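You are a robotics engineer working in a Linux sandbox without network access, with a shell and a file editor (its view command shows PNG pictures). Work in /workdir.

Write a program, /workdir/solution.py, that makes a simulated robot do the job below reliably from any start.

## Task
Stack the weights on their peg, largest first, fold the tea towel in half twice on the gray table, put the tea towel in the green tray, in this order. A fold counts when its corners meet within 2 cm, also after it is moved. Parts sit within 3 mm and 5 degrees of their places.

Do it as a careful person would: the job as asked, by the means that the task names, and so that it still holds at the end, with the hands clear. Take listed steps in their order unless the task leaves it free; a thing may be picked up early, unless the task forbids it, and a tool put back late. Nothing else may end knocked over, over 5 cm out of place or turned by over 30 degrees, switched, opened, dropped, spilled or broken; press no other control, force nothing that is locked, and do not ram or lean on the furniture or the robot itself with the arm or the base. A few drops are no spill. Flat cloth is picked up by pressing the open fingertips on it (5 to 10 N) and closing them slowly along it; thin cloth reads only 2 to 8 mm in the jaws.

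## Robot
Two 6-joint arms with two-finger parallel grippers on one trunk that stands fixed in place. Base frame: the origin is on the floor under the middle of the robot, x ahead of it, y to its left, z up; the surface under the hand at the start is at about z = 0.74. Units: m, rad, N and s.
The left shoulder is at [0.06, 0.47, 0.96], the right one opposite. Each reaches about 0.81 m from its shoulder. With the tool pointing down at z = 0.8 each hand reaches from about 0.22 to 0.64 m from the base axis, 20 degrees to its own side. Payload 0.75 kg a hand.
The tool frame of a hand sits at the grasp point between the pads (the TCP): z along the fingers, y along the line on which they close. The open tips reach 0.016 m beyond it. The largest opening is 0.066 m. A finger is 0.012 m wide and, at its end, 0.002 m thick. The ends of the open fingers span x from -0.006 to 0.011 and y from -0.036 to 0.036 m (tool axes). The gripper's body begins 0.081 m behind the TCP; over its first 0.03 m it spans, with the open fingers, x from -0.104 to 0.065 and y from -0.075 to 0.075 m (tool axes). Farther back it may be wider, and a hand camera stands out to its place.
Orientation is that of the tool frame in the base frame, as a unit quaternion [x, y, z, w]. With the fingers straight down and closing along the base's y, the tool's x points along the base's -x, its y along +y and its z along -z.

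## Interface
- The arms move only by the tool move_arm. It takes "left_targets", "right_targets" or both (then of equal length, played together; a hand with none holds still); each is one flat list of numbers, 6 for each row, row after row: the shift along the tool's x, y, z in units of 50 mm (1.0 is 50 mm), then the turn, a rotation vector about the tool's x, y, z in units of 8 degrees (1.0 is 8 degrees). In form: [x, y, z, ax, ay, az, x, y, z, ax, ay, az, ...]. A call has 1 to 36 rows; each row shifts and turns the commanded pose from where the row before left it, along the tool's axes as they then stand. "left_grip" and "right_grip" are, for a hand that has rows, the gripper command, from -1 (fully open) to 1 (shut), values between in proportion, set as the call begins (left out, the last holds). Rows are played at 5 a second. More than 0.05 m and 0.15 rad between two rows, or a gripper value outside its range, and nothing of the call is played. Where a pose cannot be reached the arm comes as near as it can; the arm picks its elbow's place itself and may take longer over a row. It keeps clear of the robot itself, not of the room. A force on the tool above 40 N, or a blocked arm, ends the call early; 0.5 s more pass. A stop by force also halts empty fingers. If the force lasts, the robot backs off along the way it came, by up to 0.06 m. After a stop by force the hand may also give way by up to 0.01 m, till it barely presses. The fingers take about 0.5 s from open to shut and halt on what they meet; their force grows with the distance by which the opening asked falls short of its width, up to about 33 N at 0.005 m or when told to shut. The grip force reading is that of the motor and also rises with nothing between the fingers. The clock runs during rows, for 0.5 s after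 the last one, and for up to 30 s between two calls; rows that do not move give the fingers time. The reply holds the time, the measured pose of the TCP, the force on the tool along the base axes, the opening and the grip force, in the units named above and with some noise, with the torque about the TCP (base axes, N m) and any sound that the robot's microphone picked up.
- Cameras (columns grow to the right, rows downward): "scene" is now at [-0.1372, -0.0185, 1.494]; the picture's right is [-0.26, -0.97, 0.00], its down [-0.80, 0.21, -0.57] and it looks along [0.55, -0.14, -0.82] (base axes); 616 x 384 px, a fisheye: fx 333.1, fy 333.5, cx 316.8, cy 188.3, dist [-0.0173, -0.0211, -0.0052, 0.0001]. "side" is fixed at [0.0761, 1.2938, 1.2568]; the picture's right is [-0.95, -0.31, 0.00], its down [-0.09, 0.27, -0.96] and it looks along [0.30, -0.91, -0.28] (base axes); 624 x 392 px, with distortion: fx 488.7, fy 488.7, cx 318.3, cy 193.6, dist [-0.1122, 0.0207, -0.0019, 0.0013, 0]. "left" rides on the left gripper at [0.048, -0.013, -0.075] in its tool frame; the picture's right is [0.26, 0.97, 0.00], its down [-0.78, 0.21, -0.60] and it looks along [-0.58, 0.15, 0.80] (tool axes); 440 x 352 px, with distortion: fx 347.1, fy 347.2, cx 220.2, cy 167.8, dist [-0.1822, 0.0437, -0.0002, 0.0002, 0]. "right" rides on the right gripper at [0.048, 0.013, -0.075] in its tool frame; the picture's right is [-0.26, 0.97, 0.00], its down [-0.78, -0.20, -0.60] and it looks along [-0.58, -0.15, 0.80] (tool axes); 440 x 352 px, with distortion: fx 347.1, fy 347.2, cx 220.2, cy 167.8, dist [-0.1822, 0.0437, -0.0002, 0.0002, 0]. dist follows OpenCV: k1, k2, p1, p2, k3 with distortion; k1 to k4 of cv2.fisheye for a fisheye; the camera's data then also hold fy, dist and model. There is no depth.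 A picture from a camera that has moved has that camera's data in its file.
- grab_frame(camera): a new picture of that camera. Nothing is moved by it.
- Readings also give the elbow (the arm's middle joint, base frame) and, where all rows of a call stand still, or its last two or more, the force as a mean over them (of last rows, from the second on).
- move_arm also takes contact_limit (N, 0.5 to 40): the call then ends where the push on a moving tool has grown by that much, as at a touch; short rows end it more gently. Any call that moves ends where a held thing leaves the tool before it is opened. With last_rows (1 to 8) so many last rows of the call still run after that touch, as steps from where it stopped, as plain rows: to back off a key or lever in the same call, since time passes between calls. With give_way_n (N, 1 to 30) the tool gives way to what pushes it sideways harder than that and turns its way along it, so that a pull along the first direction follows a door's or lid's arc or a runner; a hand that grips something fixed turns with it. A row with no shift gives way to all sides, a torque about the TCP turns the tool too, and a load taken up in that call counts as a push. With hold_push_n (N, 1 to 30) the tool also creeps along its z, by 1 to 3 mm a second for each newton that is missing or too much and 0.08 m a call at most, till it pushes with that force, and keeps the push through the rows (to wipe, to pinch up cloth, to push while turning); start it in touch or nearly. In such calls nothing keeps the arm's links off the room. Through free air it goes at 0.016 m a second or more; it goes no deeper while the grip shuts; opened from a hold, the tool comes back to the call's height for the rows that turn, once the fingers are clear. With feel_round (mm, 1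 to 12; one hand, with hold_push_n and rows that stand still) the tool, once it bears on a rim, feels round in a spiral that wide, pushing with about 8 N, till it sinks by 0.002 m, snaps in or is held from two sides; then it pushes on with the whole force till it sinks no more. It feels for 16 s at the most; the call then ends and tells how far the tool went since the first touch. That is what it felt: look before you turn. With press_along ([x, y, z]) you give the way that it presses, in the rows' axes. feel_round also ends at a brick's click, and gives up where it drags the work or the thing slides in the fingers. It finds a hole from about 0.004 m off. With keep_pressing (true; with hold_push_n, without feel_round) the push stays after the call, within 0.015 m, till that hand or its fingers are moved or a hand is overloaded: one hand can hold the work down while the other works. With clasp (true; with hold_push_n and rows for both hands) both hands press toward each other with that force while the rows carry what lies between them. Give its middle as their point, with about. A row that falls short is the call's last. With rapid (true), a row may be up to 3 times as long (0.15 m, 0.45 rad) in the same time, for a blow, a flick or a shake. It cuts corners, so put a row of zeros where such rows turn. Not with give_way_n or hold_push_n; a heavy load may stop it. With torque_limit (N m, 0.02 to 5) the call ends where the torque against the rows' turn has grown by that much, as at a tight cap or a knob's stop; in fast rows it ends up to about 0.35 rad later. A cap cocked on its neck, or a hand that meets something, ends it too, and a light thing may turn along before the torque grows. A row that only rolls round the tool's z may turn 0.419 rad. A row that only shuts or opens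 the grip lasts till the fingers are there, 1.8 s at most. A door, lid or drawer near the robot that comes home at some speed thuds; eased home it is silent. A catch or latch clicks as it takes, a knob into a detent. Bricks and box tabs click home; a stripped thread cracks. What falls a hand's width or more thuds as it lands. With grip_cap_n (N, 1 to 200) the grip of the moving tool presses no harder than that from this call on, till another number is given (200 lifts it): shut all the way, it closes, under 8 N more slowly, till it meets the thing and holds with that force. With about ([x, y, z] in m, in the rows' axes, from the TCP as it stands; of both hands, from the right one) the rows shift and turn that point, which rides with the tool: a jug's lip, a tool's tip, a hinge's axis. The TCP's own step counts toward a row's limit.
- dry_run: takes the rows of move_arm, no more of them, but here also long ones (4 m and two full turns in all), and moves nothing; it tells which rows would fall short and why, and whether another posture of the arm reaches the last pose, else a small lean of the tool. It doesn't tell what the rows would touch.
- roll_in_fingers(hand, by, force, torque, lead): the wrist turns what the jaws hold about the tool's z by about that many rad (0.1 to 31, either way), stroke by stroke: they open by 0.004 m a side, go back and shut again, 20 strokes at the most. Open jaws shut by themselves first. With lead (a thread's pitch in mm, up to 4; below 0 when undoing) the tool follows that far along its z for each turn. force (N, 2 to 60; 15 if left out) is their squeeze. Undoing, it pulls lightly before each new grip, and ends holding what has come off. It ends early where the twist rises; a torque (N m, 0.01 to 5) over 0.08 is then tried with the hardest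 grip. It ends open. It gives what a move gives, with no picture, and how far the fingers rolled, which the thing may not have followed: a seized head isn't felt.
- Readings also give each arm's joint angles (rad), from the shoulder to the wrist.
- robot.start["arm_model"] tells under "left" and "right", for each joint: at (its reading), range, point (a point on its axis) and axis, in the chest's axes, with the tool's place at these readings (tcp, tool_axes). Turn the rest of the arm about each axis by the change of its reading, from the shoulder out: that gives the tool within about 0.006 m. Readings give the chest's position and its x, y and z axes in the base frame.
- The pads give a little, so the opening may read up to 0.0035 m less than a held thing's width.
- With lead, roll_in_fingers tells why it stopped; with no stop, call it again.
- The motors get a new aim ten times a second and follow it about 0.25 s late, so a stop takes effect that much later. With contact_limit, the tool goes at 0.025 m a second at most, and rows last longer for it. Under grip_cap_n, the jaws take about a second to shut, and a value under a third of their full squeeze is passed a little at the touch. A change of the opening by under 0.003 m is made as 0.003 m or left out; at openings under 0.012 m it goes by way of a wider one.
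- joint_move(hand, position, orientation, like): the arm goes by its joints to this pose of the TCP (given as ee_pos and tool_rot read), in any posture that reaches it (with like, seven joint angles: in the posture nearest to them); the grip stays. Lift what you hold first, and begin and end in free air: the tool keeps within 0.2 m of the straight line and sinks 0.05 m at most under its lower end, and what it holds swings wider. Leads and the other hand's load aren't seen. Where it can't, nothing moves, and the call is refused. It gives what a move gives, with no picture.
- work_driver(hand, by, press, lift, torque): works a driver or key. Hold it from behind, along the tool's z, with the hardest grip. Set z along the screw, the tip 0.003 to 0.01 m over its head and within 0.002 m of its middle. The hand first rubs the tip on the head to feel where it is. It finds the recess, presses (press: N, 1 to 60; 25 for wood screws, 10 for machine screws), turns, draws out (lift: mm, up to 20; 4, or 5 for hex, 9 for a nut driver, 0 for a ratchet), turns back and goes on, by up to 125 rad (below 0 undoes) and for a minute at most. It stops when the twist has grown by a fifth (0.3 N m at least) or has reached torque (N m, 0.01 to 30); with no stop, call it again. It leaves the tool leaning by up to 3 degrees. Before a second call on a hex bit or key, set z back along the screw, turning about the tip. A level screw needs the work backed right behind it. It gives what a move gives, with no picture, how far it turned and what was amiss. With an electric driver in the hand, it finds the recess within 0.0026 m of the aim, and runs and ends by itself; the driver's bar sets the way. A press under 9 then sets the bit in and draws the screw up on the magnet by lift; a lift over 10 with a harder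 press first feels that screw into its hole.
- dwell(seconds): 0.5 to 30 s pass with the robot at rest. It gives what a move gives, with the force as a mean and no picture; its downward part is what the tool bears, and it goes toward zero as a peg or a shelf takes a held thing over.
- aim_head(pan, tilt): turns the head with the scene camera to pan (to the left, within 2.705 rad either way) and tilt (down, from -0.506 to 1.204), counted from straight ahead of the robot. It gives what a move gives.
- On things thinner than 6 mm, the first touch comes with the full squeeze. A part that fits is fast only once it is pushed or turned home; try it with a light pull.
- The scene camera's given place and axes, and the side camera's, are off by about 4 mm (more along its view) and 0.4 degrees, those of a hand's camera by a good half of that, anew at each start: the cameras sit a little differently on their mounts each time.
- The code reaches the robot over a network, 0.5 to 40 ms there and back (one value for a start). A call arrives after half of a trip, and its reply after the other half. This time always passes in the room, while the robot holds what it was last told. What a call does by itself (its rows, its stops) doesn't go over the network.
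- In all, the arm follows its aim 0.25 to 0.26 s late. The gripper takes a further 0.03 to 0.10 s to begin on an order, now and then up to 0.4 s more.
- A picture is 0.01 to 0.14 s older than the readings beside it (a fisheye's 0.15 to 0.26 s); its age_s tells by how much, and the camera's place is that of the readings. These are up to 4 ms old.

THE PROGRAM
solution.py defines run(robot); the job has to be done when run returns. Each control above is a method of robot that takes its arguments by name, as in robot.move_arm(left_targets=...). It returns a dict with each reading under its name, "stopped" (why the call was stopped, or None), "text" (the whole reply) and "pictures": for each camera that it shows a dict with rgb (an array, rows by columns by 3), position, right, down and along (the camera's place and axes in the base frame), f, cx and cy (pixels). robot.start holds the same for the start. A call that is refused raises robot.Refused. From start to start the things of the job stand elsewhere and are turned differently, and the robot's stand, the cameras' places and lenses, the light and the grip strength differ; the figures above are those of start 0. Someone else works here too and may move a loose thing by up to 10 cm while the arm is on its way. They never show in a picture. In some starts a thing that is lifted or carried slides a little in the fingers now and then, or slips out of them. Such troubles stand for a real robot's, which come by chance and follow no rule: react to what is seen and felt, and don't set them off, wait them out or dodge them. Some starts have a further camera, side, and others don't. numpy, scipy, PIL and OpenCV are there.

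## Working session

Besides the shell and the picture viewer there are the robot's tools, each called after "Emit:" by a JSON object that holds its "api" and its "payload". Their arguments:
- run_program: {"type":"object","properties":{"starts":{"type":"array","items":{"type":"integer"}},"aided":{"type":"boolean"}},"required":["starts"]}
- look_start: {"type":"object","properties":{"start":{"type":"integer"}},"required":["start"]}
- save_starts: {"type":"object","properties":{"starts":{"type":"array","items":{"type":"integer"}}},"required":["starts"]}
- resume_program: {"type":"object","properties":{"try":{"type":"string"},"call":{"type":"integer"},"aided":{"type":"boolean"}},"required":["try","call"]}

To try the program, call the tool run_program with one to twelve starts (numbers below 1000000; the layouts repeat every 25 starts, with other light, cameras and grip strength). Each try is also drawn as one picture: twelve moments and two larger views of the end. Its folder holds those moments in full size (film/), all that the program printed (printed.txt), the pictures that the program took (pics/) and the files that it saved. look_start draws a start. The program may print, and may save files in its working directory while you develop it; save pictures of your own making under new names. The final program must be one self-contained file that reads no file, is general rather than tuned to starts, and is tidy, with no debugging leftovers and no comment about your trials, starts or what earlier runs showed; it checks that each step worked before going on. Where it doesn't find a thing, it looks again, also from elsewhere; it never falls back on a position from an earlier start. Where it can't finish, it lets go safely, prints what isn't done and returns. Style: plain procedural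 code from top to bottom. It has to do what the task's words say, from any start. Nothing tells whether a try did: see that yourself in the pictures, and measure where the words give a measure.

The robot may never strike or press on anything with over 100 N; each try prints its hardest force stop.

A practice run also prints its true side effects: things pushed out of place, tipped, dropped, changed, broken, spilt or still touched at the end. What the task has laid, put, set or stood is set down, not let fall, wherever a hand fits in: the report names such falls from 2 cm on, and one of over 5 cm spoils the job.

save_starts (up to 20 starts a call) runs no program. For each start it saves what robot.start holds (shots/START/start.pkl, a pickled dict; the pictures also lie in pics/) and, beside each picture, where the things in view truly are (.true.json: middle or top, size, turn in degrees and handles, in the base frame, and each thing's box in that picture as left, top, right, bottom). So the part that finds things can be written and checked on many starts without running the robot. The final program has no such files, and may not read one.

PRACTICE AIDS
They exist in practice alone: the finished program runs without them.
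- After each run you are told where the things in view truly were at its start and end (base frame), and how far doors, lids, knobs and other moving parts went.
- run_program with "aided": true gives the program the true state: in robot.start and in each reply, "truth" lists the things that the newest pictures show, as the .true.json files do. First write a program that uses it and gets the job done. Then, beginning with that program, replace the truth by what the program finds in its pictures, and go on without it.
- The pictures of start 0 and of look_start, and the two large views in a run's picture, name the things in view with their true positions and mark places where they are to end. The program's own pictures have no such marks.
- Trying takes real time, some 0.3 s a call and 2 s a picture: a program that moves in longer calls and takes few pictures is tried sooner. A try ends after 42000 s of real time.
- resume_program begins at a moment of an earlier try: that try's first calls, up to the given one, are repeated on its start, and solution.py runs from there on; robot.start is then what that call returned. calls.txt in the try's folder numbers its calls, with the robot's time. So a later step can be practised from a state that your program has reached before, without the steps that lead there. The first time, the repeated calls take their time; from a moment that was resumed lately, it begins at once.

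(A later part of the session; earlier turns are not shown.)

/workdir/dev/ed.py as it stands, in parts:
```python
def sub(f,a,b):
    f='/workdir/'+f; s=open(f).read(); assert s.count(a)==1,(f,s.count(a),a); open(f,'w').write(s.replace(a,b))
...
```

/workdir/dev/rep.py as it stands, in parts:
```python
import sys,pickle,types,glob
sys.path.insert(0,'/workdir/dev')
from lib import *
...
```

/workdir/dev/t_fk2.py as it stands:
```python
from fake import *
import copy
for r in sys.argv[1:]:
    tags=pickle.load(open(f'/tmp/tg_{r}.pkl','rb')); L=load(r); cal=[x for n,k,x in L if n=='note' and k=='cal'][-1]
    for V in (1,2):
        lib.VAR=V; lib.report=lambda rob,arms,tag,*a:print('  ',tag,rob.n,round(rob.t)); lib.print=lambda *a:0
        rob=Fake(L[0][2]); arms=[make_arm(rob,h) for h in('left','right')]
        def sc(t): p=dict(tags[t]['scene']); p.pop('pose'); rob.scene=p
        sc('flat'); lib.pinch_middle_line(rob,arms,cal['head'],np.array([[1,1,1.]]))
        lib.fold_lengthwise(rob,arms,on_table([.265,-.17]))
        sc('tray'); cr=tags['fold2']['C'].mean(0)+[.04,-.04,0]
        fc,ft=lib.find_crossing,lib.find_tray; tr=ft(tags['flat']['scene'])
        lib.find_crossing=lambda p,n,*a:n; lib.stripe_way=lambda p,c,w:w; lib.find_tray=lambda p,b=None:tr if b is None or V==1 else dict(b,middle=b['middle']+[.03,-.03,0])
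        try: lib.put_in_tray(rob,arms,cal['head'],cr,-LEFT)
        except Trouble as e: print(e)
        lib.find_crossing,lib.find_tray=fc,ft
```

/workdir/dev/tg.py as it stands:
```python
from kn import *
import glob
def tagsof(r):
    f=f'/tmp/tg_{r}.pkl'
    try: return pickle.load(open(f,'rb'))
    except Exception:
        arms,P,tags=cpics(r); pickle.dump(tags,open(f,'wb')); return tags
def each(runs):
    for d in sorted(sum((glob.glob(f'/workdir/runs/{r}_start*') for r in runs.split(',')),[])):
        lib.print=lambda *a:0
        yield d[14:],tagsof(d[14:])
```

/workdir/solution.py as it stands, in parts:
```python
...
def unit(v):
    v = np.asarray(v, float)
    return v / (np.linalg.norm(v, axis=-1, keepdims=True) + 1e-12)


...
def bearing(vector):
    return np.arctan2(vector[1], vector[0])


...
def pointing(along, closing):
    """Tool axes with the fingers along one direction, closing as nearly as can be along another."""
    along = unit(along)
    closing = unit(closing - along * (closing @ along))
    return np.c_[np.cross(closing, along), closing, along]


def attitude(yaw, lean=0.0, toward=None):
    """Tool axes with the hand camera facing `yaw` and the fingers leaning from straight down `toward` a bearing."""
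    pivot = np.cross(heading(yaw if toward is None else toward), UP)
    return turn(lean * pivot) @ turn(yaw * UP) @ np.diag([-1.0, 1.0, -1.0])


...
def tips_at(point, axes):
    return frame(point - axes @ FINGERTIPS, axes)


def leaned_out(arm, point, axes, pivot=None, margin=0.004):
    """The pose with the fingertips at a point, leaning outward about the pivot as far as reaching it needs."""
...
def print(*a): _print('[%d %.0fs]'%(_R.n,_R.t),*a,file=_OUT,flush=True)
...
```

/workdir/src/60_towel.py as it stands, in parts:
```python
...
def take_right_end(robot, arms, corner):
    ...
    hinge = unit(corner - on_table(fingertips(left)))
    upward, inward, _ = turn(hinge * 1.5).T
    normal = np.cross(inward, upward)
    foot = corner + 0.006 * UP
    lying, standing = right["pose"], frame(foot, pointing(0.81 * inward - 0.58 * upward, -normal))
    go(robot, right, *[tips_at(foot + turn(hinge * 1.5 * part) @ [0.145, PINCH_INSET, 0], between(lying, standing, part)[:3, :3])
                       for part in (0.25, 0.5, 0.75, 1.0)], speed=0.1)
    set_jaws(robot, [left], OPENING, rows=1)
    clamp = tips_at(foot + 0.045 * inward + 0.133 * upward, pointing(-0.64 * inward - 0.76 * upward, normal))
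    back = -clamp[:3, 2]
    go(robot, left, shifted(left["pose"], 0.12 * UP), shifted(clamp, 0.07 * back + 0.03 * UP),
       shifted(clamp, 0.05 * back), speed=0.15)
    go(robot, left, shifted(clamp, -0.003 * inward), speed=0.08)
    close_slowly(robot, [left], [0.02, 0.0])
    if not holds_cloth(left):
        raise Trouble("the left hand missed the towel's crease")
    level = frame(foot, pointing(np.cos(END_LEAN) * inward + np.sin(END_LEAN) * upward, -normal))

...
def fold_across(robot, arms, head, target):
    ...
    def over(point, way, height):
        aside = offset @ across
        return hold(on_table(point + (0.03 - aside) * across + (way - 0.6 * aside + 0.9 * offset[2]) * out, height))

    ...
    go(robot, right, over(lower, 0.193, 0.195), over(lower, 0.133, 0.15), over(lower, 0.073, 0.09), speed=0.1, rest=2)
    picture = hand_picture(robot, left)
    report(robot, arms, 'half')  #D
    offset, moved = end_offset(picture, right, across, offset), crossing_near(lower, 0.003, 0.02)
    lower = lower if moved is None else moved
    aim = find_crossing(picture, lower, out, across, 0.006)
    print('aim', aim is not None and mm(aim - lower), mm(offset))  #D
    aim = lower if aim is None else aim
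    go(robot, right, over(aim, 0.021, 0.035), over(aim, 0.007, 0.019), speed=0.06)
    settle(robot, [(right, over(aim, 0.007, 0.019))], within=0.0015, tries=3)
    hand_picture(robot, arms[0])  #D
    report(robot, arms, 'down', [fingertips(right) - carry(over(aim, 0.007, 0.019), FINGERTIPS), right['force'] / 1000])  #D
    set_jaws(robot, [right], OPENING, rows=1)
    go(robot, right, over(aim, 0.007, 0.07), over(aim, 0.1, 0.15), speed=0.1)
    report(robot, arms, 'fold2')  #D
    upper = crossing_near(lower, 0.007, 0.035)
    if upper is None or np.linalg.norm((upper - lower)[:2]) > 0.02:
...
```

```bash
cd /workdir && cat dev/mkresume.py; cat dev/build.py; ls exp; cat exp/h3.py | head -40; cat dev/hooks.py 2>/dev/null | head -90; cat dev/t_p.py; cd dev; python3 t_p.py 049 fold2,t-shut,tray
```

```text
# mkresume.py RUN CALL -> exp/res.py with resumed(robot) -> arms, head
from kn import *
import base64
run,call=sys.argv[1],int(sys.argv[2]); L=load(run); rob=types.SimpleNamespace(start=L[0][2]); arms=[make_arm(rob,h) for h in('left','right')]
cal=[r for n,k,r in L if n=='note' and k=='cal']
if cal:
    head=cal[-1]['head']
    for a,b in zip(arms,cal[-1]['arms']): a['errors']=b['errors']; a['white']=b.get('white')
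else:
    s,SP=known_start(rob,arms); p=[r for n,k,r in L if n=='grab_frame' and k['camera']=='scene'][0]
    rob.grab_frame=lambda camera:p; lib.print=lambda *a:0; head=known_head(rob,s,SP)
    arms[0]['white']=np.median([white_of(r['pictures']['left']['rgb']) for n,k,r in L if n=='grab_frame' and k['camera']=='left'],0)
c=0;W=[]
for n,kw,r in L[1:]:
    if n=='note':
        if kw=='w': W.append(r)
        continue
    c+=1
    if c>call: break
    for a in arms:
        if a['hand']+'_targets' in kw:
            for row in np.reshape(kw[a['hand']+'_targets'],(-1,6)): a['aim']=a['aim']@frame(row[:3]*.05,turn(row[3:]*np.radians(8)))
            take_reading(a,r)
            if r['stopped'] or any(k.startswith(a['hand']) and 'out of reach' in k for k in r): a['aim']=a['read']
b=base64.b64encode(pickle.dumps((arms,head,W[-4:]))).decode()
open('/workdir/exp/res.py','w').write(f"def resumed(robot):\n    import pickle,base64\n    return pickle.loads(base64.b64decode('{b}'))\n")
import sys,glob,os
os.chdir('/workdir')
parts=[open(f).read().strip('\n') for f in sorted(glob.glob('src/*.py'))]
lib='\n\n\n'.join(parts)+'\n'
open('dev/lib.py','w').write(lib+'\ndef note(*a,**k): pass\n')
if len(sys.argv)>1 and sys.argv[1]=='final':
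    lib='\n'.join(l for l in lib.split('\n') if not l.rstrip().endswith('#D'))
    open('solution.py','w').write(lib)
elif len(sys.argv)>1:
    extra=''.join('\n\n'+open(f).read() for f in sys.argv[1:] if f!='dev')
    open('solution.py','w').write(lib+extra+'\n\n'+open('dev/hooks.py').read())
cal1.py
cal2.py
cloth1.py
cloth10.py
cloth11.py
cloth12.py
cloth13.py
cloth14.py
cloth15.py
cloth2.py
cloth3.py
cloth4.py
cloth5.py
cloth6.py
cloth7.py
cloth8.py
cloth9.py
com2.py
com3.py
com4.py
com5.py
common.py
f1.py
h1.py
h2.py
h3.py
hyst.py
known.py
known2.py
res.py
t1.py
w1.py
w2.py
w3.py
w4.py
def run(robot):
    arms,head,W=resumed(robot)
    for a in arms: take_reading(a,robot.move_arm(**{a['hand']+'_targets':[0]*6}))
    corner=on_table([0.31,-0.21]); left,right=arms
    hinge = unit(corner - on_table([0.448,0.196]))
    upward, inward, _ = turn(hinge * 1.5).T
    normal = np.cross(inward, upward)
    foot = corner + 0.006 * UP
    standing = frame(foot, pointing(0.81 * inward - 0.58 * upward, -normal))
    level = frame(foot, pointing(np.cos(END_LEAN) * inward + np.sin(END_LEAN) * upward, -normal))
    def astride(depth, height, part=1.0):
        return tips_at(foot + depth * inward + height * upward + 0.004 * normal, between(standing, level, part)[:3, :3])
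    def rep(tag):
        robot.grab_frame(camera='left'); report(robot,arms,tag)
    for depth in (0.05,0.062):
        set_jaws(robot, [right], OPENING, rows=1)
        go(robot, right, astride(-0.03, END_HOLD), astride(-0.03, 0.16, 0.5), astride(0.03, 0.16, 0.5), speed=0.15)
        go(robot, right, astride(depth, 0.125, 0.7), astride(depth, 0.102), speed=0.07)
        rep('r-open')
        set_jaws(robot, [right], 0.018, rows=1)
        rep('r-mid')
        go(robot, right, astride(END_DEPTH+.004, END_HOLD), speed=0.05)
        close_slowly(robot, [right], [0.0, 0.0])
        rep('r-shut')
        if right['width']>0.0019: break
# ---- dev hooks
import pickle as _pk, traceback as _tb, time as _time
_LOG=[]
_VARS={11:1,12:2,3:1,24:2,1:1,5:2,13:1,7:2,8:1,16:2,20:1,23:2}
_OUT=open('out.txt','w'); _print=print
def print(*a): _print('[%d %.0fs]'%(_R.n,_R.t),*a,file=_OUT,flush=True)
def note(tag,**kw):
    import copy
    _LOG.append(('note',tag,copy.deepcopy(kw)))
class _Rob:
    def __init__(s,r): s._r=r; s.start=r.start; s.Refused=r.Refused; s.n=0; s.t=0; s.truth={t['name']:t for t in r.start.get('truth',[])}
    def __getattr__(s,n):
        def f(**kw):
            r=getattr(s._r,n)(**kw); s.n+=1; s.last=r
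            s.t=r.get('time_s',s.t)
            s.truth.update({t['name']:t for t in r.get('truth',[])})
            _LOG.append((n,kw,r))
            if r.get('stopped'): print('   [call %d stopped: %s]'%(s.n,r['stopped']))
            for k in r:
                if 'sound' in k or 'heard' in k or 'reach' in k: print('   [call %d %s: %s]'%(s.n,k,r[k]))
            return r
        return f
_run=run
def run(robot):
    global _R,VAR
    _t={t['name']:t for t in robot.start.get('truth',[])}.get('blue pattern weight'); _L={0: [0.38, 0.424], 1: [0.6, 0.478], 2: [0.34, 0.391], 3: [0.366, 0.374], 4: [0.33, 0.34], 5: [0.335, 0.278], 6: [0.395, 0.423], 7: [0.425, 0.473], 8: [0.297, 0.421], 9: [0.456, 0.31], 10: [0.453, 0.34], 11: [0.549, 0.372], 12: [0.345, 0.386], 13: [0.484, 0.282], 14: [0.313, 0.407], 15: [0.32, 0.391], 16: [0.293, 0.385], 17: [0.281, 0.365], 18: [0.306, 0.373], 19: [0.326, 0.388], 20: [0.293, 0.388], 21: [0.299, 0.386], 22: [0.387, 0.432], 23: [0.285, 0.384], 24: [0.301, 0.292]}
    VAR=_VARS.get(min(_L,key=lambda s:np.abs(np.array(_L[s])-_t['centre'][:2]).sum()) if _t else -1,1)
    np.set_printoptions(suppress=True,linewidth=200,precision=4)
    _LOG.append(('start',{},robot.start)); t0=_time.time(); _R=_Rob(robot)
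    print('VAR',VAR)
    try: _run(_R)
    except Exception: print(_tb.format_exc()); _print(_tb.format_exc()[-400:])
    _pk.dump(_LOG,open('log.pkl','wb'))
    print('real %.0f s, cpu %.0f s'%(_time.time()-t0,_time.process_time()))

def mm(v): return str(np.round(np.asarray(v)*1000).astype(int).tolist()).replace(' ','')
def report(robot,arms,tag,extra=None):
    if 'tea towel' not in robot.truth: print('**',tag,[round(a['width']*1000,1) for a in arms],'' if extra is None else mm(extra)); return
    robot.grab_frame(camera='right'); robot.grab_frame(camera='scene')
    T=robot.truth['tea towel']; C=np.array(T['own_corners'])
    print('**',tag,'pairs',mm([C[0]-C[3],C[1]-C[2]]),'e',mm((C[0]+C[3]-C[1]-C[2])/2),'spread',mm(np.linalg.norm(C[:,None]-C,axis=2).max()),'at',mm((C[0]+C[3])[:2]/2),T['top_z'],T['lies_open'],[round(a['width']*1000,1) for a in arms],'' if extra is None else mm(extra))

def wreport(robot,arm,tag,kind,pose,stand=None):
    f=lambda v:str((np.asarray(v)*1000).round(1).tolist()).replace(' ','')
    note('w',what=tag,kind=kind,pose=pose,stand=stand,hand=arm['pose'])
    s=['##',tag,kind,'w%.1f'%(arm['width']*1000),'F',str(arm['force'].round().astype(int).tolist()).replace(' ','')]
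    if tag in('held','over','at'): h=np.linalg.inv(arm['pose'])@pose; s+=['inhand',f(h[:3,3]),np.degrees(h[:2,2]).round(1)]
    if stand is not None: s+=['est',f((np.linalg.inv(stand)@pose)[:3,3])]
    if 'peg stand' in robot.truth:
        if tag in('over','in','seat','hover','set'): robot.grab_frame(camera='scene' if tag=='over' else 'left')
        t=robot.truth.get('peg stand' if kind=='stand' else kind+' pattern weight')
        if t:
            s+=['err',f(carry(pose,[0,0,.046*(kind=='stand')])-t['centre']),'tilt %.0f/%d'%(np.degrees(np.arccos(pose[2,2])),t['tilt'])]
            if stand is not None: S=robot.truth['peg stand']; s+=['true',mm(np.array(t['centre'])-S['centre']+[0,0,.046]),S['tilt']]
    print(*s)
# corner positions in the packet frame at the tags, relative to C0
from tg import *
for r,T in each(sys.argv[1]):
    if 'tray' not in T: continue
    o=[r.replace('_start',':')]
    for t in sys.argv[2].split(','):
        if t not in T: o.append(t+' -'); continue
        C=T[t]['C']; c=np.array(T[t]['T']['centre'])
        y=unit((C.mean(0)-c)*[1,1,0]); y=turn(-.62*UP)@y; x=np.cross(y,UP); D=(C-C[0])@np.c_[x,y]
        o.append(t+' '+' '.join('%3d,%3d'%tuple(np.round(D[k]*1000)) for k in(3,1,2))+' s%.0f'%(1000*np.linalg.norm(C[:,None]-C,axis=2).max()))
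    print(' | '.join(o),'yaw%.0f'%np.degrees(bearing(x)), 'nudged' in T)
049:157 | fold2   0,-13   4, -7  -1, -3 s13 | t-shut   0,-13   5, -7  -2, -4 s13 | tray   0,-13   2,-10  -8,-11 s15 yaw-13 True
049:164 | fold2   1,-13   6,-10  -1, -5 s13 | t-shut   0,-12   6,-10  -1, -4 s12 | tray  -1, -8   5,-13  -1, -6 s14 yaw15 False
049:166 | fold2   2,-12   6,-13  -2,-12 s15 | t-shut   2,-12   6,-13  -2,-12 s15 | tray   2,-14   5,-11  -2,-10 s14 yaw-6 False
049:167 | fold2  -2,-13   7, -6   1,  2 s16 | t-shut  -2,-14   7, -6   1,  1 s16 | tray  -2,-16   3, -8  -7, -5 s16 yaw-4 False
049:168 | fold2   0,-12  10, -9   3, -5 s14 | t-shut  -1,-12  10,-10   3, -5 s14 | tray  -1,-13   9,-10   2, -8 s13 yaw10 False
049:170 | fold2   1,-12   8, -9  -2, -7 s13 | t-shut   2,-12   8,-10  -1, -8 s13 | tray   2,-13   6,-10  -3,-10 s13 yaw-4 False
049:171 | fold2  -1,-13   6,-12  -2, -4 s14 | t-shut  -1,-13   6,-12  -3, -4 s14 | tray  -1,-13   3,-12  -8,-12 s16 yaw-0 False
049:172 | fold2  -2,-12   6,-14   1, -7 s16 | t-shut  -2,-12   6,-14   0, -7 s16 | tray   0,-13   5,-15  -2,-13 s17 yaw-14 False
049:182 | fold2   0,-12   6,-10   3, -7 s13 | t-shut   0,-12   6,-10   3, -8 s13 | tray   0,-15   9,-11   3,-10 s15 yaw-8 False
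049:185 | fold2   5,-13   6, -8   3, -5 s14 | t-shut   5,-13   5, -8   2, -5 s14 | tray   5,-17   3,-10  -5,-14 s18 yaw-12 False
049:199 | fold2   0,-12   6, -9   0, -3 s12 | t-shut   0,-13   6,-10  -1, -5 s13 | tray  -1,-14   4,-11  -5,-12 s14 yaw2 False
```

```bash
cd /workdir && cp -r src src_049 && cat dev/ed.py && cat > /tmp/e.py <<'EOF'
import sys; sys.path.insert(0,'/workdir/dev')
from ed import *
f='src/60_towel.py'
sub(f,"""    clamp = tips_at(foot + 0.045 * inward + 0.133 * upward, pointing(-0.64 * inward - 0.76 * upward, normal))
""","""    crease, fingers = foot + 0.045 * inward + 0.133 * upward, -0.64 * inward - 0.76 * upward
    clamp = leaned_out(left, crease, pointing(fingers, normal), unit(np.cross(fingers, crease - left["shoulder"])), 0.0)
""")
s=open('/workdir/'+f).read(); print(s.count('over(aim, 0.007,')); open('/workdir/'+f,'w').write(s.replace('over(aim, 0.007,','over(aim, 0.0055,').replace('over(aim, 0.021, 0.035)','over(aim, 0.02, 0.035)'))
EOF
python3 /tmp/e.py; diff src_049/60_towel.py src/60_towel.py
python3 dev/build.py && (cd dev && timeout 500 python3 t_fk2.py 037_start52 | tail -3); python3 dev/build.py final; grep -c "#D" solution.py; awk 'length>130' solution.py; python3 -m pyflakes solution.py; wc solution.py
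```

```text
def sub(f,a,b):
    f='/workdir/'+f; s=open(f).read(); assert s.count(a)==1,(f,s.count(a),a); open(f,'w').write(s.replace(a,b))
def fn(f,name,new):
    "replace a whole top-level function"
    import re
    f='/workdir/'+f; s=open(f).read(); m=re.search(r'^def %s\(.*?(?=\n\n\n|\Z)'%name,s,re.S|re.M); assert m,(f,name)
    s=s[:m.start()]+new.strip('\n')+s[m.end():] if new else s[:m.start()]+s[m.end():].lstrip('\n')
    open(f,'w').write(s.rstrip('\n')+'\n')
4
148c148,149
<     clamp = tips_at(foot + 0.045 * inward + 0.133 * upward, pointing(-0.64 * inward - 0.76 * upward, normal))
---
>     crease, fingers = foot + 0.045 * inward + 0.133 * upward, -0.64 * inward - 0.76 * upward
>     clamp = leaned_out(left, crease, pointing(fingers, normal), unit(np.cross(fingers, crease - left["shoulder"])), 0.0)
231,232c232,233
<     go(robot, right, over(aim, 0.021, 0.035), over(aim, 0.007, 0.019), speed=0.06)
<     settle(robot, [(right, over(aim, 0.007, 0.019))], within=0.0015, tries=3)
---
>     go(robot, right, over(aim, 0.02, 0.035), over(aim, 0.0055, 0.019), speed=0.06)
>     settle(robot, [(right, over(aim, 0.0055, 0.019))], within=0.0015, tries=3)
234c235
<     report(robot, arms, 'down', [fingertips(right) - carry(over(aim, 0.007, 0.019), FINGERTIPS), right['force'] / 1000])  #D
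---
>     report(robot, arms, 'down', [fingertips(right) - carry(over(aim, 0.0055, 0.019), FINGERTIPS), right['force'] / 1000])  #D
236c237
<     go(robot, right, over(aim, 0.007, 0.07), over(aim, 0.1, 0.15), speed=0.1)
---
>     go(robot, right, over(aim, 0.0055, 0.07), over(aim, 0.1, 0.15), speed=0.1)
   t-down 100 163
   tray 103 169
the towel does not lie within the tray
0
    poses = [leaned_out(arm, behind, attitude(bearing(way) + side * np.pi / 2), pivot) for side in (1, -1) for pivot in (way, None)]
 1659 10464 83053 solution.py
python3.13: No module named pyflakes
```

```bash
cd /workdir && cat > /tmp/e.py <<'EOF'
import sys; sys.path.insert(0,'/workdir/dev')
from ed import *
sub('src/50_weights.py',"""    poses = [leaned_out(arm, behind, attitude(bearing(way) + side * np.pi / 2), pivot) for side in (1, -1) for pivot in (way, None)]
""","""    poses = [leaned_out(arm, behind, attitude(bearing(way) + side * np.pi / 2), pivot)
             for side in (1, -1) for pivot in (way, None)]
""")
EOF
python3 /tmp/e.py; python3 dev/build.py final; cat > dev/lint.py <<'EOF'
import ast,re,builtins
s=open('/workdir/solution.py').read(); t=ast.parse(s)
top=set()
for n in t.body:
    if isinstance(n,(ast.FunctionDef,ast.ClassDef)): top.add(n.name)
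    elif isinstance(n,ast.Assign): top|={x.id for x in ast.walk(n) if isinstance(x,ast.Name) and isinstance(x.ctx,ast.Store)}
    elif isinstance(n,(ast.Import,ast.ImportFrom)): top|={a.asname or a.name for a in n.names}
used={x.id for x in ast.walk(t) if isinstance(x,ast.Name) and isinstance(x.ctx,ast.Load)}
print('unused',top-used)
for f in t.body:
    if isinstance(f,ast.FunctionDef):
        st={x.id for x in ast.walk(f) if isinstance(x,ast.Name) and isinstance(x.ctx,ast.Store)}|{a.arg for a in ast.walk(f) if isinstance(a,ast.arg)}|{x.name for x in ast.walk(f) if isinstance(x,(ast.FunctionDef,ast.ExceptHandler)) and x is not f and x.name}
        ld={x.id for x in ast.walk(f) if isinstance(x,ast.Name) and isinstance(x.ctx,ast.Load)}
        if st-ld-{'_'}: print(f.name,'unused',st-ld-{'_'})
        if ld-st-top-set(dir(builtins)): print(f.name,'undefined',ld-st-top-set(dir(builtins)))
print('prints',len(re.findall(r'\bprint\(',s)),'maxlen',max(map(len,s.split('\n'))))
EOF
python3 dev/lint.py; cp solution.py final_050.py
```

```text
unused set()
fit_solid unused {'share'}
prints 2 maxlen 129
```

Emit:
{"api": "run_program", "payload": {"starts": [163,200,201,202,203,204,205,206,207,208,209,210], "aided": false}}

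```text
start 163: the program ran to its end; ended at 440 s after 286 calls; force stops 0; side effects: none; picture: runs/050_start163/film.png
truly, at the start (base frame, m): peg stand middle [0.38, 0.297, 0.795], turned -177.0 degrees; blue pattern weight middle [0.484, 0.281, 0.756], turned -167.0 degrees; orange pattern weight middle [0.391, 0.135, 0.755], turned 71.0 degrees; purple pattern weight middle [0.299, 0.328, 0.756], turned 85.0 degrees; yellow pattern weight middle [0.292, 0.262, 0.756], turned -17.0 degrees; red pattern weight middle [0.565, 0.159, 0.754], turned -138.0 degrees; tea towel middle [0.421, -0.103, 0.741], its own corners [[0.259, 0.127, 0.741], [0.261, -0.317, 0.741], [0.577, -0.326, 0.742], [0.575, 0.117, 0.741]], 100% lying open; gray table top [0.582, -0.28, 0.74], turned 90.0 degrees; linen tray top [0.483, -0.544, 0.744], turned -67.0 degrees; weights board middle [0.413, 0.234, 0.744], turned 87.0 degrees
truly, at the end (base frame, m): peg stand middle [0.435, 0.217, 0.795], turned -178.0 degrees; blue pattern weight middle [0.434, 0.216, 0.768], turned -107.0 degrees; orange pattern weight middle [0.434, 0.217, 0.782], turned 126.0 degrees; purple pattern weight middle [0.435, 0.217, 0.796], turned 134.0 degrees; yellow pattern weight middle [0.435, 0.217, 0.81], turned 1.0 degrees; red pattern weight middle [0.434, 0.216, 0.824], turned -115.0 degrees; tea towel middle [0.312, -0.608, 0.753], its own corners [[0.218, -0.545, 0.741], [0.216, -0.527, 0.751], [0.206, -0.529, 0.751], [0.23, -0.539, 0.745]], 24% lying open; gray table top [0.582, -0.28, 0.74], turned 90.0 degrees; linen tray top [0.483, -0.544, 0.744], turned -67.0 degrees; green tray middle [0.483, -0.544, 0.755], turned -67.0 degrees
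Not done: putting the tea towel in the tray (the towel does not lie within the tray).

start 200: the program ran to its end; ended at 491 s after 335 calls; force stops 0; side effects: none; picture: runs/050_start200/film.png
truly, at the start (base frame, m): peg stand middle [0.592, 0.283, 0.795], turned -162.0 degrees; blue pattern weight middle [0.38, 0.424, 0.756], turned 70.0 degrees; orange pattern weight middle [0.428, 0.293, 0.756], turned 91.0 degrees; purple pattern weight middle [0.285, 0.287, 0.754], turned -162.0 degrees; yellow pattern weight middle [0.531, 0.411, 0.756], turned -64.0 degrees; red pattern weight middle [0.619, 0.416, 0.747], turned -62.0 degrees; tea towel middle [0.482, -0.017, 0.741], its own corners [[0.321, 0.213, 0.741], [0.322, -0.23, 0.741], [0.637, -0.24, 0.742], [0.637, 0.203, 0.741]], 100% lying open; gray table top [0.632, -0.18, 0.74], turned 90.0 degrees; linen tray top [0.487, -0.432, 0.744], turned -101.0 degrees; weights board middle [0.442, 0.338, 0.744], turned 91.0 degrees
truly, at the end (base frame, m): peg stand middle [0.57, 0.283, 0.795], turned -162.0 degrees; blue pattern weight middle [0.57, 0.283, 0.768], turned 54.0 degrees; orange pattern weight middle [0.569, 0.284, 0.782], turned 71.0 degrees; purple pattern weight middle [0.569, 0.283, 0.796], turned -18.0 degrees; yellow pattern weight middle [0.569, 0.282, 0.81], turned -77.0 degrees; red pattern weight middle [0.57, 0.282, 0.824], turned -87.0 degrees; tea towel middle [0.496, -0.433, 0.748], its own corners [[0.447, -0.307, 0.745], [0.447, -0.318, 0.748], [0.437, -0.317, 0.751], [0.443, -0.319, 0.745]], 27% lying open; gray table top [0.632, -0.18, 0.74], turned 90.0 degrees; linen tray top [0.487, -0.432, 0.744], turned -101.0 degrees; green tray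 middle [0.487, -0.432, 0.755], turned -101.0 degrees
The weights are stacked and the folded tea towel lies in the tray.

start 201: the program ran to its end; ended at 457 s after 309 calls; force stops 0; side effects: none; picture: runs/050_start201/film.png
truly, at the start (base frame, m): peg stand middle [0.58, 0.302, 0.795], turned -16.0 degrees; blue pattern weight middle [0.6, 0.478, 0.756], turned -153.0 degrees; orange pattern weight middle [0.442, 0.308, 0.756], turned 13.0 degrees; purple pattern weight middle [0.294, 0.455, 0.754], turned -32.0 degrees; yellow pattern weight middle [0.428, 0.407, 0.756], turned 138.0 degrees; red pattern weight middle [0.51, 0.441, 0.756], turned -159.0 degrees; tea towel middle [0.471, 0.047, 0.741], its own corners [[0.309, 0.277, 0.741], [0.312, -0.166, 0.741], [0.627, -0.176, 0.742], [0.625, 0.268, 0.741]], 100% lying open; gray table top [0.632, -0.13, 0.74], turned 90.0 degrees; linen tray top [0.492, -0.333, 0.744], turned -97.0 degrees
truly, at the end (base frame, m): peg stand middle [0.578, 0.344, 0.795], turned -16.0 degrees; blue pattern weight middle [0.578, 0.344, 0.768], turned -167.0 degrees; orange pattern weight middle [0.578, 0.345, 0.782], turned 23.0 degrees; purple pattern weight middle [0.579, 0.343, 0.796], turned 104.0 degrees; yellow pattern weight middle [0.578, 0.344, 0.81], turned 133.0 degrees; red pattern weight middle [0.578, 0.345, 0.824], turned -177.0 degrees; tea towel middle [0.491, -0.338, 0.749], its own corners [[0.418, -0.223, 0.746], [0.422, -0.232, 0.749], [0.409, -0.237, 0.751], [0.419, -0.236, 0.745]], 26% lying open; gray table top [0.632, -0.13, 0.74], turned 90.0 degrees; linen tray top [0.492, -0.333, 0.744], turned -97.0 degrees; weights board middle [0.452, 0.395, 0.744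], turned 90.0 degrees
The weights are stacked and the folded tea towel lies in the tray.

start 202: the program ran to its end; ended at 446 s after 299 calls; force stops 0; side effects: none; picture: runs/050_start202/film.png
truly, at the start (base frame, m): peg stand middle [0.672, 0.37, 0.793], turned 82.0 degrees; blue pattern weight middle [0.339, 0.391, 0.753], turned 134.0 degrees; orange pattern weight middle [0.497, 0.255, 0.756], turned -150.0 degrees; purple pattern weight middle [0.423, 0.314, 0.756], turned -87.0 degrees; yellow pattern weight middle [0.489, 0.384, 0.756], turned 88.0 degrees; red pattern weight middle [0.546, 0.4, 0.756], turned 56.0 degrees; tea towel middle [0.557, -0.019, 0.741], its own corners [[0.396, 0.211, 0.741], [0.397, -0.232, 0.741], [0.712, -0.242, 0.742], [0.712, 0.201, 0.741]], 100% lying open; gray table top [0.682, -0.18, 0.74], turned 90.0 degrees; linen tray top [0.644, -0.424, 0.744], turned -99.0 degrees; weights board middle [0.503, 0.338, 0.744], turned 88.0 degrees
truly, at the end (base frame, m): peg stand middle [0.632, 0.367, 0.795], turned 82.0 degrees; blue pattern weight middle [0.631, 0.368, 0.768], turned -98.0 degrees; orange pattern weight middle [0.632, 0.368, 0.782], turned -134.0 degrees; purple pattern weight middle [0.632, 0.367, 0.796], turned -74.0 degrees; yellow pattern weight middle [0.631, 0.367, 0.81], turned 92.0 degrees; red pattern weight middle [0.632, 0.367, 0.824], turned 54.0 degrees; tea towel middle [0.661, -0.432, 0.749], its own corners [[0.619, -0.306, 0.745], [0.619, -0.313, 0.749], [0.613, -0.305, 0.751], [0.616, -0.321, 0.745]], 26% lying open; gray table top [0.682, -0.18, 0.74], turned 90.0 degrees; linen tray top [0.644, -0.424, 0.744], turned -99.0 degrees
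The weights are stacked and the folded tea towel lies in the tray.

start 203: the program ran to its end; ended at 491 s after 332 calls; force stops 0; side effects: none; picture: runs/050_start203/film.png
truly, at the start (base frame, m): peg stand middle [0.63, 0.335, 0.794], turned -138.0 degrees; blue pattern weight middle [0.367, 0.374, 0.756], turned 94.0 degrees; orange pattern weight middle [0.479, 0.32, 0.756], turned -124.0 degrees; purple pattern weight middle [0.405, 0.263, 0.756], turned 148.0 degrees; yellow pattern weight middle [0.306, 0.295, 0.752], turned -94.0 degrees; red pattern weight middle [0.443, 0.414, 0.756], turned 167.0 degrees; tea towel middle [0.441, -0.005, 0.741], its own corners [[0.273, 0.22, 0.741], [0.288, -0.223, 0.741], [0.603, -0.223, 0.742], [0.589, 0.219, 0.741]], 100% lying open; gray table top [0.632, -0.18, 0.74], turned 90.0 degrees; linen tray top [0.568, -0.406, 0.744], turned -78.0 degrees; weights board middle [0.47, 0.336, 0.744], turned 94.0 degrees
truly, at the end (base frame, m): peg stand middle [0.595, 0.334, 0.795], turned -139.0 degrees; blue pattern weight middle [0.596, 0.334, 0.768], turned 80.0 degrees; orange pattern weight middle [0.596, 0.333, 0.782], turned -119.0 degrees; purple pattern weight middle [0.596, 0.334, 0.796], turned 166.0 degrees; yellow pattern weight middle [0.595, 0.334, 0.81], turned 71.0 degrees; red pattern weight middle [0.596, 0.334, 0.824], turned 162.0 degrees; tea towel middle [0.57, -0.401, 0.749], its own corners [[0.465, -0.317, 0.745], [0.472, -0.323, 0.749], [0.464, -0.323, 0.751], [0.469, -0.332, 0.745]], 26% lying open; gray table top [0.632, -0.18, 0.74], turned 90.0 degrees; linen tray top [0.568, -0.406, 0.744], turned -78.0 degrees
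The weights are stacked and the folded tea towel lies in the tray.

start 204: the program ran to its end; ended at 455 s after 316 calls; force stops 0; side effects: none; picture: runs/050_start204/film.png
truly, at the start (base frame, m): peg stand middle [0.602, 0.235, 0.795], turned -173.0 degrees; blue pattern weight middle [0.33, 0.34, 0.756], turned 20.0 degrees; orange pattern weight middle [0.441, 0.261, 0.756], turned -120.0 degrees; purple pattern weight middle [0.334, 0.24, 0.756], turned 56.0 degrees; yellow pattern weight middle [0.521, 0.308, 0.756], turned -160.0 degrees; red pattern weight middle [0.606, 0.359, 0.756], turned 78.0 degrees; tea towel middle [0.482, -0.069, 0.741], its own corners [[0.319, 0.16, 0.741], [0.324, -0.283, 0.741], [0.639, -0.291, 0.742], [0.635, 0.152, 0.741]], 100% lying open; gray table top [0.632, -0.23, 0.74], turned 90.0 degrees; linen tray top [0.562, -0.475, 0.744], turned -83.0 degrees; weights board middle [0.468, 0.285, 0.744], turned 90.0 degrees
truly, at the end (base frame, m): peg stand middle [0.604, 0.233, 0.795], turned -173.0 degrees; blue pattern weight middle [0.603, 0.233, 0.768], turned -37.0 degrees; orange pattern weight middle [0.604, 0.233, 0.782], turned -114.0 degrees; purple pattern weight middle [0.603, 0.233, 0.796], turned 85.0 degrees; yellow pattern weight middle [0.604, 0.233, 0.81], turned -166.0 degrees; red pattern weight middle [0.604, 0.233, 0.824], turned 65.0 degrees; tea towel middle [0.567, -0.474, 0.748], its own corners [[0.476, -0.373, 0.745], [0.48, -0.383, 0.749], [0.472, -0.385, 0.751], [0.478, -0.387, 0.745]], 26% lying open; gray table top [0.632, -0.23, 0.74], turned 90.0 degrees; linen tray top [0.562, -0.475, 0.744], turned -83.0 degrees; green tray middle [0.562, -0.475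, 0.755], turned -83.0 degrees
The weights are stacked and the folded tea towel lies in the tray.

start 205: the program ran to its end; ended at 451 s after 306 calls; force stops 0; side effects: none; picture: runs/050_start205/film.png
truly, at the start (base frame, m): peg stand middle [0.636, 0.272, 0.795], turned -80.0 degrees; blue pattern weight middle [0.335, 0.278, 0.753], turned -98.0 degrees; orange pattern weight middle [0.522, 0.19, 0.754], turned 65.0 degrees; purple pattern weight middle [0.47, 0.297, 0.756], turned 168.0 degrees; yellow pattern weight middle [0.568, 0.359, 0.756], turned -22.0 degrees; red pattern weight middle [0.376, 0.191, 0.752], turned -35.0 degrees; tea towel middle [0.521, -0.053, 0.741], its own corners [[0.359, 0.177, 0.741], [0.362, -0.266, 0.741], [0.677, -0.275, 0.742], [0.675, 0.168, 0.741]], 100% lying open; gray table top [0.682, -0.23, 0.74], turned 90.0 degrees; linen tray top [0.599, -0.489, 0.744], turned -84.0 degrees
truly, at the end (base frame, m): peg stand middle [0.637, 0.273, 0.795], turned -81.0 degrees; blue pattern weight middle [0.638, 0.272, 0.768], turned 29.0 degrees; orange pattern weight middle [0.637, 0.272, 0.782], turned 102.0 degrees; purple pattern weight middle [0.637, 0.272, 0.796], turned -164.0 degrees; yellow pattern weight middle [0.636, 0.273, 0.81], turned -28.0 degrees; red pattern weight middle [0.637, 0.272, 0.824], turned 10.0 degrees; tea towel middle [0.612, -0.49, 0.749], its own corners [[0.54, -0.371, 0.745], [0.542, -0.393, 0.749], [0.537, -0.387, 0.752], [0.536, -0.387, 0.745]], 26% lying open; gray table top [0.682, -0.23, 0.74], turned 90.0 degrees; linen tray top [0.599, -0.489, 0.744], turned -84.0 degrees
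The weights are stacked and the folded tea towel lies in the tray.

start 206: the program ran to its end; ended at 444 s after 301 calls; force stops 0; side effects: none; picture: runs/050_start206/film.png
truly, at the start (base frame, m): peg stand middle [0.615, 0.306, 0.792], turned -143.0 degrees; blue pattern weight middle [0.395, 0.423, 0.756], turned 66.0 degrees; orange pattern weight middle [0.461, 0.315, 0.756], turned -173.0 degrees; purple pattern weight middle [0.288, 0.399, 0.754], turned 76.0 degrees; yellow pattern weight middle [0.573, 0.448, 0.756], turned -101.0 degrees; red pattern weight middle [0.506, 0.416, 0.756], turned -159.0 degrees; tea towel middle [0.471, 0.047, 0.741], its own corners [[0.309, 0.277, 0.741], [0.312, -0.166, 0.741], [0.627, -0.176, 0.742], [0.625, 0.268, 0.741]], 100% lying open; gray table top [0.632, -0.13, 0.74], turned 90.0 degrees; linen tray top [0.578, -0.355, 0.744], turned -108.0 degrees; weights board middle [0.444, 0.391, 0.744], turned 91.0 degrees
truly, at the end (base frame, m): peg stand middle [0.581, 0.327, 0.795], turned -144.0 degrees; blue pattern weight middle [0.58, 0.327, 0.768], turned 58.0 degrees; orange pattern weight middle [0.581, 0.327, 0.782], turned -167.0 degrees; purple pattern weight middle [0.581, 0.326, 0.796], turned -148.0 degrees; yellow pattern weight middle [0.581, 0.327, 0.81], turned -114.0 degrees; red pattern weight middle [0.581, 0.326, 0.824], turned 174.0 degrees; tea towel middle [0.575, -0.356, 0.748], its own corners [[0.499, -0.245, 0.745], [0.503, -0.251, 0.75], [0.495, -0.251, 0.758], [0.499, -0.26, 0.745]], 26% lying open; gray table top [0.632, -0.13, 0.74], turned 90.0 degrees; linen tray top [0.578, -0.355, 0.744], turned -108.0 degrees; weights board middle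 [0.444, 0.391, 0.744], turned 91.0 degrees
The weights are stacked and the folded tea towel lies in the tray.

start 207: the program ran to its end; ended at 598 s after 393 calls; force stops 1, the hardest at 40 N; side effects: none; picture: runs/050_start207/film.png
truly, at the start (base frame, m): peg stand middle [0.614, 0.397, 0.793], turned 98.0 degrees; blue pattern weight middle [0.425, 0.473, 0.756], turned -80.0 degrees; orange pattern weight middle [0.384, 0.398, 0.756], turned 10.0 degrees; purple pattern weight middle [0.352, 0.486, 0.756], turned -63.0 degrees; yellow pattern weight middle [0.485, 0.329, 0.752], turned 12.0 degrees; red pattern weight middle [0.546, 0.526, 0.756], turned 92.0 degrees; tea towel middle [0.471, 0.097, 0.741], its own corners [[0.309, 0.327, 0.741], [0.311, -0.116, 0.741], [0.627, -0.126, 0.742], [0.625, 0.318, 0.741]], 100% lying open; gray table top [0.632, -0.08, 0.74], turned 90.0 degrees; linen tray top [0.494, -0.308, 0.744], turned -109.0 degrees; weights board middle [0.446, 0.438, 0.744], turned 92.0 degrees
truly, at the end (base frame, m): peg stand middle [0.571, 0.397, 0.795], turned 98.0 degrees; blue pattern weight middle [0.57, 0.396, 0.768], turned -88.0 degrees; orange pattern weight middle [0.57, 0.397, 0.782], turned 47.0 degrees; purple pattern weight middle [0.571, 0.396, 0.796], turned -117.0 degrees; yellow pattern weight middle [0.571, 0.396, 0.81], turned -83.0 degrees; red pattern weight middle [0.572, 0.397, 0.824], turned 11.0 degrees; tea towel middle [0.507, -0.309, 0.749], its own corners [[0.482, -0.177, 0.745], [0.475, -0.19, 0.749], [0.468, -0.184, 0.751], [0.476, -0.19, 0.745]], 26% lying open; gray table top [0.632, -0.08, 0.74], turned 90.0 degrees; linen tray top [0.494, -0.308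, 0.744], turned -109.0 degrees; weights board middle [0.446, 0.438, 0.744], turned 92.0 degrees
The weights are stacked and the folded tea towel lies in the tray.

start 208: the program ran to its end; ended at 504 s after 335 calls; force stops 0; side effects: none; picture: runs/050_start208/film.png
truly, at the start (base frame, m): peg stand middle [0.597, 0.278, 0.792], turned -97.0 degrees; blue pattern weight middle [0.297, 0.421, 0.755], turned 11.0 degrees; orange pattern weight middle [0.418, 0.283, 0.753], turned -77.0 degrees; purple pattern weight middle [0.289, 0.319, 0.753], turned -33.0 degrees; yellow pattern weight middle [0.443, 0.368, 0.756], turned 48.0 degrees; red pattern weight middle [0.541, 0.384, 0.756], turned -114.0 degrees; tea towel middle [0.471, 0.047, 0.741], its own corners [[0.309, 0.277, 0.741], [0.312, -0.166, 0.741], [0.627, -0.176, 0.742], [0.625, 0.267, 0.741]], 100% lying open; gray table top [0.632, -0.13, 0.74], turned 90.0 degrees; linen tray top [0.594, -0.373, 0.744], turned -68.0 degrees; weights board middle [0.452, 0.395, 0.744], turned 90.0 degrees
truly, at the end (base frame, m): peg stand middle [0.595, 0.317, 0.795], turned -97.0 degrees; blue pattern weight middle [0.594, 0.316, 0.768], turned 130.0 degrees; orange pattern weight middle [0.595, 0.317, 0.782], turned -30.0 degrees; purple pattern weight middle [0.594, 0.317, 0.796], turned 113.0 degrees; yellow pattern weight middle [0.595, 0.317, 0.81], turned 47.0 degrees; red pattern weight middle [0.595, 0.316, 0.824], turned -121.0 degrees; tea towel middle [0.604, -0.37, 0.75], its own corners [[0.495, -0.274, 0.745], [0.596, -0.29, 0.747], [0.503, -0.291, 0.75], [0.498, -0.29, 0.745]], 27% lying open; gray table top [0.632, -0.13, 0.74], turned 90.0 degrees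; linen tray top [0.594, -0.373, 0.744], turned -68.0 degrees; weights board middle [0.451, 0.395, 0.744], turned 90.0 degrees
The weights are stacked and the folded tea towel lies in the tray.

start 209: the program ran to its end; ended at 426 s after 291 calls; force stops 0; side effects: none; picture: runs/050_start209/film.png
truly, at the start (base frame, m): peg stand middle [0.317, 0.406, 0.795], turned -172.0 degrees; blue pattern weight middle [0.456, 0.31, 0.756], turned -177.0 degrees; orange pattern weight middle [0.614, 0.393, 0.753], turned 12.0 degrees; purple pattern weight middle [0.338, 0.278, 0.756], turned -174.0 degrees; yellow pattern weight middle [0.613, 0.316, 0.753], turned -90.0 degrees; red pattern weight middle [0.427, 0.252, 0.756], turned -97.0 degrees; tea towel middle [0.479, -0.013, 0.741], its own corners [[0.314, 0.214, 0.741], [0.323, -0.229, 0.741], [0.638, -0.233, 0.742], [0.63, 0.209, 0.741]], 100% lying open; gray table top [0.632, -0.18, 0.74], turned 90.0 degrees; linen tray top [0.591, -0.407, 0.744], turned -66.0 degrees; weights board middle [0.452, 0.345, 0.744], turned 90.0 degrees
truly, at the end (base frame, m): peg stand middle [0.318, 0.407, 0.795], turned -173.0 degrees; blue pattern weight middle [0.317, 0.407, 0.768], turned -175.0 degrees; orange pattern weight middle [0.319, 0.407, 0.782], turned -3.0 degrees; purple pattern weight middle [0.318, 0.407, 0.796], turned -160.0 degrees; yellow pattern weight middle [0.318, 0.408, 0.81], turned -136.0 degrees; red pattern weight middle [0.317, 0.407, 0.824], turned -84.0 degrees; tea towel middle [0.603, -0.404, 0.748], its own corners [[0.499, -0.315, 0.745], [0.506, -0.325, 0.749], [0.499, -0.328, 0.751], [0.5, -0.33, 0.745]], 27% lying open; gray table top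 [0.632, -0.18, 0.74], turned 90.0 degrees; linen tray top [0.591, -0.407, 0.744], turned -66.0 degrees; weights board middle [0.452, 0.345, 0.744], turned 90.0 degrees
The weights are stacked and the folded tea towel lies in the tray.

start 210: the program ran to its end; ended at 523 s after 351 calls; force stops 0; side effects: none; picture: runs/050_start210/film.png
truly, at the start (base frame, m): peg stand middle [0.617, 0.24, 0.792], turned -57.0 degrees; blue pattern weight middle [0.453, 0.34, 0.756], turned 21.0 degrees; orange pattern weight middle [0.442, 0.24, 0.754], turned 91.0 degrees; purple pattern weight middle [0.294, 0.302, 0.754], turned 67.0 degrees; yellow pattern weight middle [0.615, 0.379, 0.752], turned -8.0 degrees; red pattern weight middle [0.538, 0.448, 0.753], turned -175.0 degrees; tea towel middle [0.471, -0.003, 0.741], its own corners [[0.309, 0.227, 0.741], [0.311, -0.217, 0.741], [0.627, -0.226, 0.742], [0.625, 0.217, 0.741]], 100% lying open; gray table top [0.632, -0.18, 0.74], turned 90.0 degrees; linen tray top [0.613, -0.431, 0.744], turned -102.0 degrees; weights board middle [0.451, 0.343, 0.744], turned 92.0 degrees
truly, at the end (base frame, m): peg stand middle [0.595, 0.27, 0.795], turned -56.0 degrees; blue pattern weight middle [0.594, 0.271, 0.768], turned 20.0 degrees; orange pattern weight middle [0.594, 0.27, 0.782], turned -19.0 degrees; purple pattern weight middle [0.594, 0.27, 0.796], turned -139.0 degrees; yellow pattern weight middle [0.594, 0.27, 0.81], turned -21.0 degrees; red pattern weight middle [0.594, 0.27, 0.824], turned -104.0 degrees; tea towel middle [0.631, -0.432, 0.748], its own corners [[0.596, -0.3, 0.745], [0.594, -0.31, 0.749], [0.585, -0.31, 0.751], [0.594, -0.315, 0.745]], 27%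 lying open; gray table top [0.632, -0.18, 0.74], turned 90.0 degrees; linen tray top [0.613, -0.431, 0.744], turned -102.0 degrees; weights board middle [0.451, 0.343, 0.744], turned 92.0 degrees
The weights are stacked and the folded tea towel lies in the tray.
```

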